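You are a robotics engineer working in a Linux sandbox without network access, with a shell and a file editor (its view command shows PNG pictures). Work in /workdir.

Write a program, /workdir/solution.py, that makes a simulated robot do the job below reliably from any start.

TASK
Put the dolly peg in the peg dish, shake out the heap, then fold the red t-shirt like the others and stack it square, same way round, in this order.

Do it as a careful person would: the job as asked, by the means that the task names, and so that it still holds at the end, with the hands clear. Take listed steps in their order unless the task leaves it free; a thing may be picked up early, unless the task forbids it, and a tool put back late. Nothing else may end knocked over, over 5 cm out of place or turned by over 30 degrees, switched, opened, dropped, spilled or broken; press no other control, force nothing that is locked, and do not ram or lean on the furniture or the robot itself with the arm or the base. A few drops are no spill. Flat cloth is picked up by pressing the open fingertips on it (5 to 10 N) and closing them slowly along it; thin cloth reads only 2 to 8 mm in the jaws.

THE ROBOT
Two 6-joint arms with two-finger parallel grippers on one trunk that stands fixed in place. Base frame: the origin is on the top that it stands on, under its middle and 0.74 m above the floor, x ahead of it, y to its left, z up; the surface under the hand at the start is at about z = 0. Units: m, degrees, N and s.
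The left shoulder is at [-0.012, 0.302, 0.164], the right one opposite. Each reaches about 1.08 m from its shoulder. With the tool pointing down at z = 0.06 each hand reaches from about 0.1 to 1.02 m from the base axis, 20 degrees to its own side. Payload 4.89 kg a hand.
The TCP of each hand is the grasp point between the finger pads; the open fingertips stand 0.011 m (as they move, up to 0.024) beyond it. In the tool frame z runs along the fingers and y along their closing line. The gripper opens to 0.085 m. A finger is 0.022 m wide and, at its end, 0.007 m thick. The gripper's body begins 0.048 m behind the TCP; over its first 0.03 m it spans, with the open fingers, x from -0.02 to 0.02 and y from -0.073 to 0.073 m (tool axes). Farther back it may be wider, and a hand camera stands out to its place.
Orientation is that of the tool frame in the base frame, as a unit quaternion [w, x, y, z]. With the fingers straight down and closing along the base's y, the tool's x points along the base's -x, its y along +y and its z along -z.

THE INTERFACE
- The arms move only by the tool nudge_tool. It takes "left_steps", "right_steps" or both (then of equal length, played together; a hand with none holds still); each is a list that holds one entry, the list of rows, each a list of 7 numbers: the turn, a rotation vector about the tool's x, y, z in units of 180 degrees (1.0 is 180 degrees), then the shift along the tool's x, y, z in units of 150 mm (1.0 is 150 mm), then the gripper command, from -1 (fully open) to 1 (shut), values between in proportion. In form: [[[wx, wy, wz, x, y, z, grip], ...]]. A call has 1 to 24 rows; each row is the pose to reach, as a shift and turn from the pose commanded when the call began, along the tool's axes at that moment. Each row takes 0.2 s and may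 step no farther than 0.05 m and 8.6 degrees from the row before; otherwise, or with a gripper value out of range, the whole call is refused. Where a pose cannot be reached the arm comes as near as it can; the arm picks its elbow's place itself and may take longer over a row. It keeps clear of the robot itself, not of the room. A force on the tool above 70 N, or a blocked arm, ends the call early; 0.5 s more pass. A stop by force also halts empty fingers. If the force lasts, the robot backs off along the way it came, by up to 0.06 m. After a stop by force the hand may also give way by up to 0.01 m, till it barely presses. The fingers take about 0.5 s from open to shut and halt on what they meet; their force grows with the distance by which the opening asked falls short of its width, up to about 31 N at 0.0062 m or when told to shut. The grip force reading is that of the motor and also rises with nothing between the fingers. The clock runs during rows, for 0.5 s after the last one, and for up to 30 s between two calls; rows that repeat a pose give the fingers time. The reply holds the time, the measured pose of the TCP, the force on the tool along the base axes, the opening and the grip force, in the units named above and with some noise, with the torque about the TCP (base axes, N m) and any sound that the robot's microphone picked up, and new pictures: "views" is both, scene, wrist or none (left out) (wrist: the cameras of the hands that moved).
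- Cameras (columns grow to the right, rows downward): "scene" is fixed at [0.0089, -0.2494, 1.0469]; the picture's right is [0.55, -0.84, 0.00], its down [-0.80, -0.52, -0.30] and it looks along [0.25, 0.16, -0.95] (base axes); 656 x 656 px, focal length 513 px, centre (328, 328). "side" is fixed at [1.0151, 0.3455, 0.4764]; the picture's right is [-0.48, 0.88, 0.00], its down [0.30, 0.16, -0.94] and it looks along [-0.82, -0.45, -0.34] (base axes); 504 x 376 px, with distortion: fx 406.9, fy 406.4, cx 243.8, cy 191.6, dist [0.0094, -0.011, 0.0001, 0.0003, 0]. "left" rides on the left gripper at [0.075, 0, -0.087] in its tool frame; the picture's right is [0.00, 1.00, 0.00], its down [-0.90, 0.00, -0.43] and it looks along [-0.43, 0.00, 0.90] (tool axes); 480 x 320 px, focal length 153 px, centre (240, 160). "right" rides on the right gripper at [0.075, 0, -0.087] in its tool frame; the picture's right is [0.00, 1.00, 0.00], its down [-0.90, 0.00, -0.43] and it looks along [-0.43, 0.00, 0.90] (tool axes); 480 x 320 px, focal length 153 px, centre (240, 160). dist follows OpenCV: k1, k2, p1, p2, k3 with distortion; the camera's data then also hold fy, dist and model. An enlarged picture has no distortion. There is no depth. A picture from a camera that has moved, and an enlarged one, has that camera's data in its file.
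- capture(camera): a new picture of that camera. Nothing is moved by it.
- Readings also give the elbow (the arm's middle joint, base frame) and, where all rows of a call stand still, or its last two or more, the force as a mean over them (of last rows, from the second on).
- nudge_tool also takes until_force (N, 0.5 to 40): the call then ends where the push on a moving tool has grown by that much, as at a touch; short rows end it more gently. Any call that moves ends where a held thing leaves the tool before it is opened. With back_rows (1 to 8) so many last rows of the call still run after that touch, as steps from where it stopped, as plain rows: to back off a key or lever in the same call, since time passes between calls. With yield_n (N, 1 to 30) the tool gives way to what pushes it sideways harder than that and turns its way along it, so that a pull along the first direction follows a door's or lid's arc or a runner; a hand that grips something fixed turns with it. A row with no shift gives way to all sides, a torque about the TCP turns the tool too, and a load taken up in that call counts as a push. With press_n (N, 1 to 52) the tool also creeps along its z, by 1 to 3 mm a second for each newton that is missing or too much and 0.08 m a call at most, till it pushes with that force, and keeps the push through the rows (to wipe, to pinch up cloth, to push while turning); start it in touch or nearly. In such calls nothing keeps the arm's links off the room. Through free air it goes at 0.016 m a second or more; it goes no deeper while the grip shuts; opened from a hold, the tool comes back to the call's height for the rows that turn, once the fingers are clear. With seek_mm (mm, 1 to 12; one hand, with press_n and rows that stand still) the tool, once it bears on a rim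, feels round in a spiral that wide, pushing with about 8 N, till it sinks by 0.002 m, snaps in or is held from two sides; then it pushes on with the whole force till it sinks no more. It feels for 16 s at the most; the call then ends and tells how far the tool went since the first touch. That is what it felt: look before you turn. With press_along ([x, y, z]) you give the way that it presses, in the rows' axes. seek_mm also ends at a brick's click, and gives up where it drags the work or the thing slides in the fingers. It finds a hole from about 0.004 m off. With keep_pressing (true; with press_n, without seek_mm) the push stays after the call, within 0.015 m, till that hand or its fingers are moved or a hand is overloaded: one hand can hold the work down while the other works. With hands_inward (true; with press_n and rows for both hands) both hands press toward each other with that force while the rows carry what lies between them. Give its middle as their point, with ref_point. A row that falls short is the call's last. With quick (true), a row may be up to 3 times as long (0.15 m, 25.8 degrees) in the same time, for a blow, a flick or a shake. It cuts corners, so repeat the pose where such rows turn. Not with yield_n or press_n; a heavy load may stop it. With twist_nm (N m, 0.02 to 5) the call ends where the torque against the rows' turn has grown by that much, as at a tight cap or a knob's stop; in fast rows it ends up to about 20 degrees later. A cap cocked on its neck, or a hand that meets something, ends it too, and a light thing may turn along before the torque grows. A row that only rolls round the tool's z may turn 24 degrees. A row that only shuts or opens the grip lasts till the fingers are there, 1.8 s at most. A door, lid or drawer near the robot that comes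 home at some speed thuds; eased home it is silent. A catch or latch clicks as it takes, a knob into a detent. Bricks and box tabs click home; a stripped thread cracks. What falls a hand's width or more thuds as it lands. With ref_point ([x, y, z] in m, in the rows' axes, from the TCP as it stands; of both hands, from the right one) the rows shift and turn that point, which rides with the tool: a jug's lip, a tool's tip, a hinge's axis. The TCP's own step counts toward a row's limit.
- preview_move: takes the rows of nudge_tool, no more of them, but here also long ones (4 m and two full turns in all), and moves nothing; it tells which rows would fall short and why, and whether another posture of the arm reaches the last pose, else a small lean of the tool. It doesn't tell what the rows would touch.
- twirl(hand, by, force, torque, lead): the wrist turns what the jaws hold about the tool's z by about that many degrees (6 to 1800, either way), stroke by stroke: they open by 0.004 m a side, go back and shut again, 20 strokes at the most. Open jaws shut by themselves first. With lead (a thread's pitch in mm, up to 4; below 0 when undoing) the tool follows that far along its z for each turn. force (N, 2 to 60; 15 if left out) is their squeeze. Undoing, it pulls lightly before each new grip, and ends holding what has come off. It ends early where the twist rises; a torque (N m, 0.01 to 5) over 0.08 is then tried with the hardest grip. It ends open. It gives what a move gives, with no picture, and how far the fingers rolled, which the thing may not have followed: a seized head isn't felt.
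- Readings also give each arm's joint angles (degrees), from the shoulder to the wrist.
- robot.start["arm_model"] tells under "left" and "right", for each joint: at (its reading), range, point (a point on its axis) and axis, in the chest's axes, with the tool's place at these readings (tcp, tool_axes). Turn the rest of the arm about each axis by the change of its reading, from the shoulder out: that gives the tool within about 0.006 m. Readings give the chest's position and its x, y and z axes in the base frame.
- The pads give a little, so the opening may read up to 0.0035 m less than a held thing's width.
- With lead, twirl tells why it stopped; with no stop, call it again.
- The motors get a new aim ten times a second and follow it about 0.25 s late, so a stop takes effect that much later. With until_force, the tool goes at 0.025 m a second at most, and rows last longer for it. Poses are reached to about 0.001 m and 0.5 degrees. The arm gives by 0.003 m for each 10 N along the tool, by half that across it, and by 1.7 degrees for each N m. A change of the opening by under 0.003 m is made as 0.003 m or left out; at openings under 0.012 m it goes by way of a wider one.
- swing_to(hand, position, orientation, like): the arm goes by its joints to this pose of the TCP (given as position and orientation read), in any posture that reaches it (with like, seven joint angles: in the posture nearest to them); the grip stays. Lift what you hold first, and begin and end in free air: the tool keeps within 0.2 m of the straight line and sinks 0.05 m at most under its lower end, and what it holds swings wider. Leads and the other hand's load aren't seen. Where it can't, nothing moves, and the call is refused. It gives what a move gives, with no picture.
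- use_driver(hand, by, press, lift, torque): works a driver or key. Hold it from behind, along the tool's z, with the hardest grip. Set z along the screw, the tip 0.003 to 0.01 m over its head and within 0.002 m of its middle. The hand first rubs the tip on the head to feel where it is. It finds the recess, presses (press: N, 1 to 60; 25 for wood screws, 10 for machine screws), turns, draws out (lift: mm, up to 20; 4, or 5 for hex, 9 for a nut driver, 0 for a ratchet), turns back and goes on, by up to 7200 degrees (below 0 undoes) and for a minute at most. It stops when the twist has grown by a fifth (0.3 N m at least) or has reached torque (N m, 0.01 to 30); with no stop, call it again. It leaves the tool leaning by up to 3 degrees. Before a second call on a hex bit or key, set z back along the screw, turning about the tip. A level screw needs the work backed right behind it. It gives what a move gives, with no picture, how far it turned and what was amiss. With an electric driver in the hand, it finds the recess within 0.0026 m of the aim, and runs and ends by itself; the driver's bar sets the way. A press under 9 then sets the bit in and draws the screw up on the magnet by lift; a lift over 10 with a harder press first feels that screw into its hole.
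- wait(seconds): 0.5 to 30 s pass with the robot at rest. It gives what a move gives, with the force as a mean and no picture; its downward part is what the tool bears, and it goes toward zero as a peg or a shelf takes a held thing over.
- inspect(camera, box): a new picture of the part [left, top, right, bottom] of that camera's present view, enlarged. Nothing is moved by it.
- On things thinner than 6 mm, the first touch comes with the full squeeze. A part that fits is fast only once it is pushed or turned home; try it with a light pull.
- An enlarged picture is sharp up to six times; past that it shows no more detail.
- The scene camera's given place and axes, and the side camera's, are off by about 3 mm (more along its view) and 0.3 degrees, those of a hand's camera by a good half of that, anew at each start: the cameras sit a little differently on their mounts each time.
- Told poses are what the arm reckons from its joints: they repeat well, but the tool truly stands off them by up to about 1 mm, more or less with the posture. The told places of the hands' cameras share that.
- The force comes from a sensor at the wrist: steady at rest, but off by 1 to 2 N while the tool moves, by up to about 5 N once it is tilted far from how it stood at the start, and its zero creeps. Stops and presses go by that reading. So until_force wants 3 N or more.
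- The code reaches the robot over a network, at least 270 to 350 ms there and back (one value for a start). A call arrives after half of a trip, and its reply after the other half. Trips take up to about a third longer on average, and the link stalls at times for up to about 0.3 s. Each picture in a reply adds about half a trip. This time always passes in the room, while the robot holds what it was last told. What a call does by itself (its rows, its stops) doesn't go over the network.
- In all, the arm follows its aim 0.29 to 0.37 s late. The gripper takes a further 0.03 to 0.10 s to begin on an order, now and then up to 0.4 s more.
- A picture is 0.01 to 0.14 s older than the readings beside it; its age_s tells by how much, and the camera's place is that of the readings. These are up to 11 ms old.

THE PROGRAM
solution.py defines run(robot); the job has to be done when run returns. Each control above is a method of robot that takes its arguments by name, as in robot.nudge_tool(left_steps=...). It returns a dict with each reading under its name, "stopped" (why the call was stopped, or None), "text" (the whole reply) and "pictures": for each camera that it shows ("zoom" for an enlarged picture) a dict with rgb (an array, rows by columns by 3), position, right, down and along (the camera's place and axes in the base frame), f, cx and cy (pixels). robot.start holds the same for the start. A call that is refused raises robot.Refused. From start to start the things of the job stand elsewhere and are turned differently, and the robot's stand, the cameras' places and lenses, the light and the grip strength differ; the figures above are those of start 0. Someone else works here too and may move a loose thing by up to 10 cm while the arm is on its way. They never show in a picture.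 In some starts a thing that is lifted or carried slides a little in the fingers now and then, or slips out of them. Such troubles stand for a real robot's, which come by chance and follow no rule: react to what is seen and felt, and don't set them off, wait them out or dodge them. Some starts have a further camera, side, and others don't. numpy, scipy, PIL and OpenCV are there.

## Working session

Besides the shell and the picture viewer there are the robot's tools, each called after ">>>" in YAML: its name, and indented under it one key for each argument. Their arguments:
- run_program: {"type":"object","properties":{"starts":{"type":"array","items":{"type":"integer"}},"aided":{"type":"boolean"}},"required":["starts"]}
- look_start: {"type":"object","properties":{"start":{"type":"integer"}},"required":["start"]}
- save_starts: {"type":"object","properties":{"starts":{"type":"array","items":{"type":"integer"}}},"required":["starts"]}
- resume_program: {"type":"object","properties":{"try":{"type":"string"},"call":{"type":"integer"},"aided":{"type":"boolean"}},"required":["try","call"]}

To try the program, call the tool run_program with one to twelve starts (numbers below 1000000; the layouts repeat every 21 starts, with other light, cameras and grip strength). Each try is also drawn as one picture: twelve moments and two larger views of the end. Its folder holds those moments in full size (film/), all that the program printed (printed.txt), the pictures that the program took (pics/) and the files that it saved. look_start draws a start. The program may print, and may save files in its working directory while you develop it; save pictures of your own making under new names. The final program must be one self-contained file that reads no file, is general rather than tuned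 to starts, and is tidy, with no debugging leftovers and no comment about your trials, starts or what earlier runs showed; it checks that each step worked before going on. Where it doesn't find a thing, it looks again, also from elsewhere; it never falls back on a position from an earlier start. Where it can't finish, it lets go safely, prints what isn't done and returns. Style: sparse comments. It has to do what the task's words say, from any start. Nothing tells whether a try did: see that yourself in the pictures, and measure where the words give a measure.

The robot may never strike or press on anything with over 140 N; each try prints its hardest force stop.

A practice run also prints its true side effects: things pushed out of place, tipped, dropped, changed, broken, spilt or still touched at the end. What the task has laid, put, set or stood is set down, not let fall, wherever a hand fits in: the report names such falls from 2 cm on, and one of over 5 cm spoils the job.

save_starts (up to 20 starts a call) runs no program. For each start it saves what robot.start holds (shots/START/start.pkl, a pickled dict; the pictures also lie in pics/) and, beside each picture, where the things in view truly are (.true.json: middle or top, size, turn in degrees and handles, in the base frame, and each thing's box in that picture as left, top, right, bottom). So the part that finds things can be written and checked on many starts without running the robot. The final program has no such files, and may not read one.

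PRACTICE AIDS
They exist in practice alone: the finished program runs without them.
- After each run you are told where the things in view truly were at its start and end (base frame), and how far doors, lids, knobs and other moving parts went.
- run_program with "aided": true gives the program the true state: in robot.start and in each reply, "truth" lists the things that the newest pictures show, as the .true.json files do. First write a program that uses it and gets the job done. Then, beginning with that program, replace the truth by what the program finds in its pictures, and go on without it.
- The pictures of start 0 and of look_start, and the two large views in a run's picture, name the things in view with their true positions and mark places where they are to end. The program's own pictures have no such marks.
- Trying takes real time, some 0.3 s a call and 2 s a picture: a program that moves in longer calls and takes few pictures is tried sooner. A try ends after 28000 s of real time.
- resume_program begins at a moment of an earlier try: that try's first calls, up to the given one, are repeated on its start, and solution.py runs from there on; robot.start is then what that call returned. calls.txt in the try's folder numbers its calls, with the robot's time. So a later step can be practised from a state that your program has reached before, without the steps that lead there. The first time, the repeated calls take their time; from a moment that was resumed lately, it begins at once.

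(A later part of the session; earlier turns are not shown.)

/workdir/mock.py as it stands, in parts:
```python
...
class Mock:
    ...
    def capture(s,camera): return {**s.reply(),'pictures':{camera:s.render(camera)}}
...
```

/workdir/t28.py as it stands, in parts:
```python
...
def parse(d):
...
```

View /workdir/v/a.jpg

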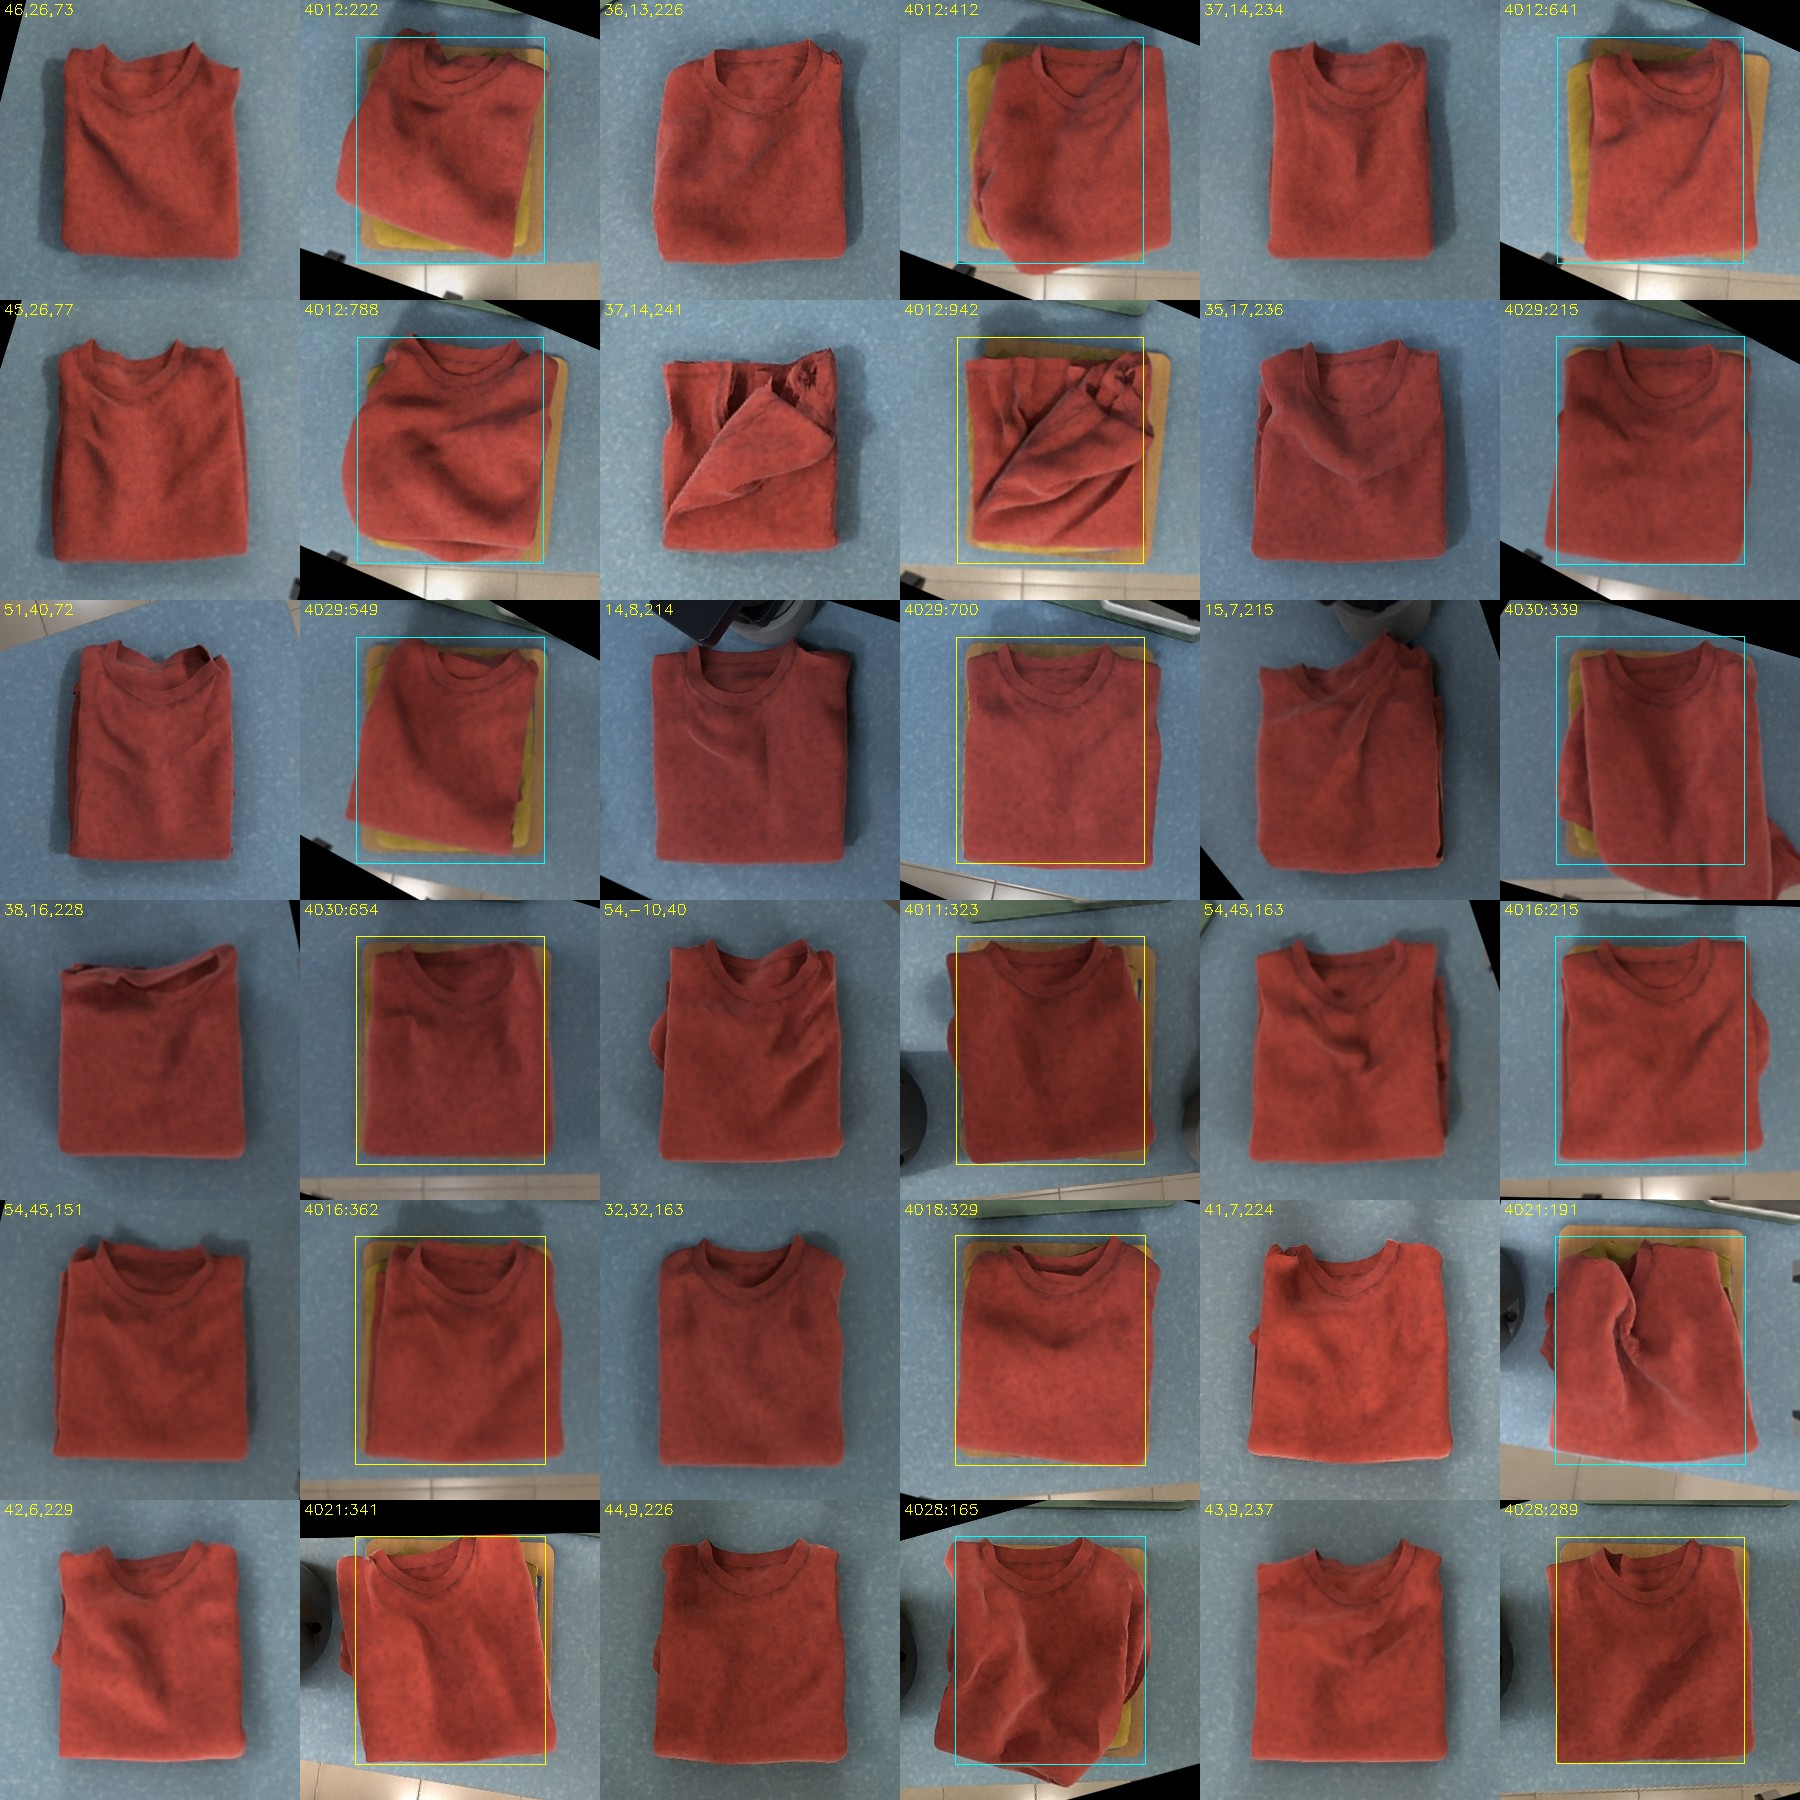

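```bash
cd /workdir; cmp solution.py old/final_028.py && cmp solution.py runs/028_start4018/solution.py && echo saved; grep -n "def pinch" -A48 solution.py; grep -n "    def run" -A50 solution.py; grep -n "def let_go" -A25 solution.py
```

```text
saved
1054:    def pinch(self, picks, clear=0.0, busy=()):
1055-        arms = self.arms
1056-        if min(self.room.clear(p[:2]) for p in picks.values()) < 0.04:
1057-            clear = max(clear, 0.02)
1058-        if not (arms.fly({h: changed(p, z=p[2] + 0.1) for h, p in picks.items()}, [*picks.values(), *busy])
1059-                and self.touch(arms.eased({h: [changed(p, z=p[2] + 0.004)] for h, p in picks.items()}), clear)):
1060-            raise Dropped
1061-        closing = {h: changed([arms.sent[h]] * 10, opening=arms.sent[h][6] * np.r_[[1] * 5, 0.8, 0.6, 0.4, 0, 0]) for h in picks}
1062-        for rows in closing.values():
1063-            # Leaning jaws sink as they shut, so that the lower finger stays on the table.
1064-            _, y, z = tool_turn(rows[0]).as_matrix()[0].T
1065-            rows[:, :3] -= np.outer((rows[0, 6] - rows[:, 6]) / 2 * abs(y[2]), z / z[2])
1066-        if not arms.play(closing, press_n=PRESS):
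1067-            arms.run({h: [changed(arms.sent[h], z=arms.sent[h][2] + 0.002, opening=0)] for h in picks}, rest=2)
1068-        self.check(picks)
1069-
1070-    def check(self, hands, least=0.0006):
1071-        if not all(least < self.arms.opening(h) < 0.03 for h in hands):
1072-            raise Dropped
1073-
1074-    def carry(self, stops, step=0.048, rest=0):
1075-        if not self.arms.go(together(stops), step, rest):
1076-            raise Dropped
1077-        self.check(stops[0])
1078-
1079-    def shake(self, hands, times=2):
1080-        rows = {h: [changed(self.arms.sent[h], z=self.arms.sent[h][2] - dip) for dip in (0.11, 0.11, 0, 0) * times] for h in hands}
1081-        if not self.arms.play(rows, quick=True):
1082-            raise Dropped
1083-        self.check(hands)
1084-
1085-    def stretch(self, most):
1086-        """Draws the hands apart until the cloth is taut; returns the width at which it hangs easy."""
1087-        sent = self.arms.sent
1088-        span = sent["left"][:2] - sent["right"][:2]
1089-        more = max(most - norm(span), 0.002) * unit(span) / 2
1090-        self.arms.run({h: [changed(sent[h], sent[h][:2] + SIDE[h] * more)] for h in HANDS}, 0.01, until_force=3)
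1091-        self.check(HANDS)
1092-        return norm(sent["left"][:2] - sent["right"][:2]) - 0.012
1093-
1094-    def release(self, aways, rise=0.002, opening=0.024, draw=0.03):
1095-        """Opens a little, and draws the fingers off the edge before they go up."""
1096-        ways = {}
1097-        for h, away in aways.items():
1098-            here = changed(self.arms.sent[h], opening=opening)
1099-            ways[h] = [here, here, changed(here, here[:2] + draw * away, here[2] + rise),
1100-                       changed(here, here[:2] + (draw + 0.01) * away, here[2] + 0.09)]
1101-        self.arms.go(ways, 0.03)
1102-
340:    def run(self, ways, step=0.048, rest=0, **options):
341-        track = self.track(ways, step, 20 if options.get("quick") else 8.2)
342-        return self.play({h: np.vstack([t] + [t[-1]] * rest) for h, t in track.items()}, **options)
343-
344-    def go(self, ways, step=0.048, rest=0):
345-        return self.run(self.eased(ways), step, rest)
346-
347-    def arc(self, hand, goal):
348-        """Waypoints that rise and swing round the arm's base to the goal."""
349-        base, now = self.arm[hand].base[:2], self.sent[hand]
350-        way = np.linspace(now, goal, 4)
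351-        ends = np.array([now[:2], goal[:2]]) - base
352-        way[:, :2] = base + np.linspace(*norm(ends), 4)[:, None] * towards(np.linspace(*heading(ends), 4))
353-        way[:3, 2] = np.maximum(way[:3, 2], 0.15)
354-        way[1:, 6] = goal[6]
355-        return way
356-
357-    def park(self, hand, busy, sight):
358-        """A pose for an idle hand, clear of the other's poses, of what hangs from them and of lines of sight."""
359-        arm, other = self.arm[hand], self.arm[OTHER[hand]]
360-        xy = arm.base[:2] + 0.42 * towards(arm.side * np.array([10, 35, 60, 85, 110]))
361-        parks = np.vstack([changed(self.sent[hand], z=max(self.sent[hand][2], 0.25)),
362-                           pose(xy, 0.3, arm.yaw_near(xy, self.sent[hand][3], 60), self.sent[hand][6])])
363-        a, b, radii = arm.capsules(parks)
364-        busy = other.leaned(np.vstack([busy, changed(busy, z=0.1)]))
365-        gap = least_gap((a[:, None], b[:, None], radii), other.capsules(busy)).min(1)
366-        hiding = lack(least_gap(some((a, b, radii), slice(1, None)), sight), 0.04) if sight else 0
367-        return parks[np.argmin(2 * lack(gap, 0.1) + hiding + 0.001 * np.arange(len(parks)))]
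368-
369-    def untangle(self):
370-        """Draws both hands up and back toward their own sides."""
371-        goals = {h: changed(p, p[:2] + 0.12 * unit(self.arm[h].base[:2] + (0.3, 0) - p[:2]), max(p[2], 0.2)) for h, p in self.sent.items()}
372-        self.go({h: [changed(self.sent[h], z=goal[2]), goal] for h, goal in goals.items()})
373-
374-    def fly(self, goals, busy=(), sight=None, rest=0):
375-        """Brings free hands to their goals, together or in turn; a hand without a goal makes room."""
376-        goals = dict(goals)
377-        for h in set(HANDS) - set(goals):
378-            goals[h] = self.park(h, np.vstack([goals[OTHER[h]], *busy]), sight)
379-        for _ in range(4):
380-            ways = {h: self.arc(h, goals[h]) for h in HANDS}
381-            orders = [ways] + [{h: np.vstack([ways[h], [goals[h]] * 3]), OTHER[h]: ways[OTHER[h]][[0, 0, 0, 0, 1, 2, 3]]}
382-                               for h in HANDS]
383-            costs = [self.plain_cost(self.track(order, 0.1, 40))[1].max() + 10 * bool(k) for k, order in enumerate(orders)]
384-            for k in np.argsort(costs):
385-                ways = self.eased(orders[k])
386-                if self.clearance(self.track(ways)).min() > min(0.015, self.clearance({})[0] - 0.003):
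387-                    return self.run(ways, 0.1, rest, quick=True)
388-            self.untangle()
389-        return False
390-
1120:    def let_go(self):
1121-        """Lowers whatever the hands still hold, over free table if it hangs, and opens them."""
1122-        arms = self.arms
1123-        holding = [h for h in HANDS if arms.sent[h][6] < 0.012 and arms.opening(h) > 0.0006]
1124-        if holding:
1125-            spot = np.mean([arms.sent[h][:2] for h in holding], 0)
1126-            cells = self.room.cells[::4, ::4].reshape(-1, 2)
1127-            free = np.minimum.reduce([self.room.inside(cells), self.room.clear(cells), 0.2 + 0 * cells[:, 0]])
1128-            shift = (cells[np.argmax(free - 0.15 * norm(cells - spot))] - spot) * (arms.sent[holding[0]][2] > 0.1)
1129-            if len(holding) == 1 and shift.any():
1130-                arms.fly({holding[0]: arms.sent[holding[0]]}, [changed(arms.sent[holding[0]], spot + shift)])
1131-            over = {h: changed(arms.sent[h], arms.sent[h][:2] + shift) for h in holding}
1132-            down = {h: changed(p, z=min(p[2], self.room.height(p[:2]) + 0.045), lean=(0, 0)) for h, p in over.items()}
1133-            arms.go(together([over, down]))
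1134-        opened = {h: changed(arms.sent[h], opening=max(arms.sent[h][6], JAWS)) for h in HANDS}
1135-        arms.run(together([opened, opened, {h: changed(p, z=max(p[2], 0.18)) for h, p in opened.items()}]))
1136-
1137-
1138-# ---------------------------------------------------------------- the job
1139-
1140-LOOKOUTS = np.array([(0.45, 0.25), (0.42, -0.25), (0.25, 0.0), (0.65, 0.0), (0.6, 0.5), (0.45, -0.55)])
1141-LATE, TOO_LATE = 2300, 2900  # seconds after which a rough fold will do, and after which it gives up
1142-LOPSIDED = (0.006, 3)  # shift (m) and turn of a package as it settles, since one side is folded over the other
1143-
1144-
1145-class Job:
```

```bash
cd /workdir; cat > solution.py <<'EOF'
def run(robot):
    print(robot.start["stopped"])
    print(robot.start["text"])
    robot.capture(camera="scene")
    robot.capture(camera="left")
    robot.capture(camera="right")
EOF
```

```text
(no output)
```

>>> resume_program:
  try: "028_start4018"
  call: 96

```text
start 4018: the program ran to its end; ended at 306 s after 3 calls; force stops 0; side effects: child tee is still touched; picture: runs/029_start4018/film.png
truly, at the start (base frame, m): dolly peg middle [0.374, -0.268, 0.016], turned -108.0 degrees; peg dish top [0.339, -0.149, 0.011], turned -167.0 degrees; red t-shirt middle [0.418, 0.421, 0.032], its own corners (two of the hem, then the upper outer ends) [[0.436, 0.429, 0.021], [0.415, 0.435, 0.001], [0.396, 0.362, 0.001], [0.397, 0.526, 0.007]], the middle of its top edge [0.355, 0.427, 0.001], 20% lying open; folded yellow t-shirt middle [0.579, -0.178, 0.039], turned 86.0 degrees; folded blue t-shirt middle [0.581, -0.166, 0.018], turned 83.0 degrees; linen board middle [0.581, -0.173, 0.004], turned 84.0 degrees; peg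 board middle [0.384, -0.145, 0.004], turned 89.0 degrees; peg dish middle [0.338, -0.149, 0.019], turned -167.0 degrees
truly, at the end (base frame, m): dolly peg middle [0.33, -0.152, 0.018], turned -167.0 degrees; peg dish top [0.338, -0.151, 0.011], turned -168.0 degrees; red t-shirt middle [0.498, 0.274, 0.003], its own corners (two of the hem, then the upper outer ends) [[0.616, 0.02, 0.002], [0.322, 0.088, 0.004], [0.274, 0.434, 0.001], [0.759, 0.333, 0.004]], the middle of its top edge [0.536, 0.463, 0.002], 99% lying open; peg board middle [0.384, -0.145, 0.004], turned 89.0 degrees; peg dish middle [0.338, -0.151, 0.019], turned -168.0 degrees; linen board middle [0.581, -0.173, 0.004], turned 84.0 degrees; folded blue t-shirt middle [0.581, -0.166, 0.018], turned 83.0 degrees; folded yellow t-shirt middle [0.579, -0.178, 0.039], turned 86.0 degrees
None
time_s: 304.8
left_position: [0.3001, 0.4147, 0.0259]
left_orientation: [-0.087, -0.694, 0.709, 0.089]
left_wrist_force: [1.0, 0.2, 7.1]
left_moment: [0.11, -0.07, -0.02]
left_opening: 0.0
left_grasp_force: 30.4
left_joint angles: [-25.3, -11.4, 0.0, 150.9, 126.7, 96.3, 64.1]
left_elbow: [-0.0128, 0.3781, 0.581]
right_position: [0.3298, 0.1106, 0.0264]
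right_orientation: [0.003, -0.635, 0.772, 0.0]
right_wrist_force: [0.9, 0.0, 6.8]
right_moment: [0.03, -0.1, 0.01]
right_opening: 0.0036
right_grasp_force: 8.5
right_joint angles: [50.1, 27.7, 0.0, 106.4, 134.3, 90.1, -28.9]
right_elbow: [0.1811, -0.264, 0.5399]
left joints allow a turn about the tool's z of: [240.0, -110.0]
right joints allow a turn about the tool's z of: [200.0, -140.0]
chest position: [0.0002, -0.0001, 0.164]
chest axes: [[1.0, 0.0, 0.0001], [0.0, 1.0, 0.0001], [-0.0001, -0.0001, 1.0]]
```

```bash
cd /workdir; cp old/final_028.py solution.py; cmp solution.py runs/028_start4018/solution.py && echo restored; ls -t runs | head -2
```

```text
restored
029_start4018
028_start4012
```

```bash
cd /workdir; for s in 4011 4012 4013 4016 4018 4019 4021 4023 4025 4028 4029 4030; do cmp solution.py runs/028_start$s/solution.py || echo DIFF $s; done; python3 -c "
import ast;s=open('solution.py').read();ast.parse(s);import solution;print('imports ok',callable(solution.run))"; grep -n -E "open\(|pickle|imwrite|imread|truth|np\.load|np\.save" solution.py; grep -n "print(" solution.py; head -16 solution.py
```

```text
imports ok True
1746:                    print(f"Not done: {name} ({reason})")
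"""Put the dolly peg in its dish, shake out the red t-shirt, fold it like the others and stack it."""
import itertools

import cv2
import numpy as np
from scipy import ndimage, optimize, stats
from scipy.spatial.transform import Rotation

HANDS = ("left", "right")
SIDE = {"left": 1, "right": -1}
OTHER = {"left": "right", "right": "left"}
WIDE = 0.085
UP = np.array([0.0, 0.0, 1.0])


class GiveUp(Exception):
```

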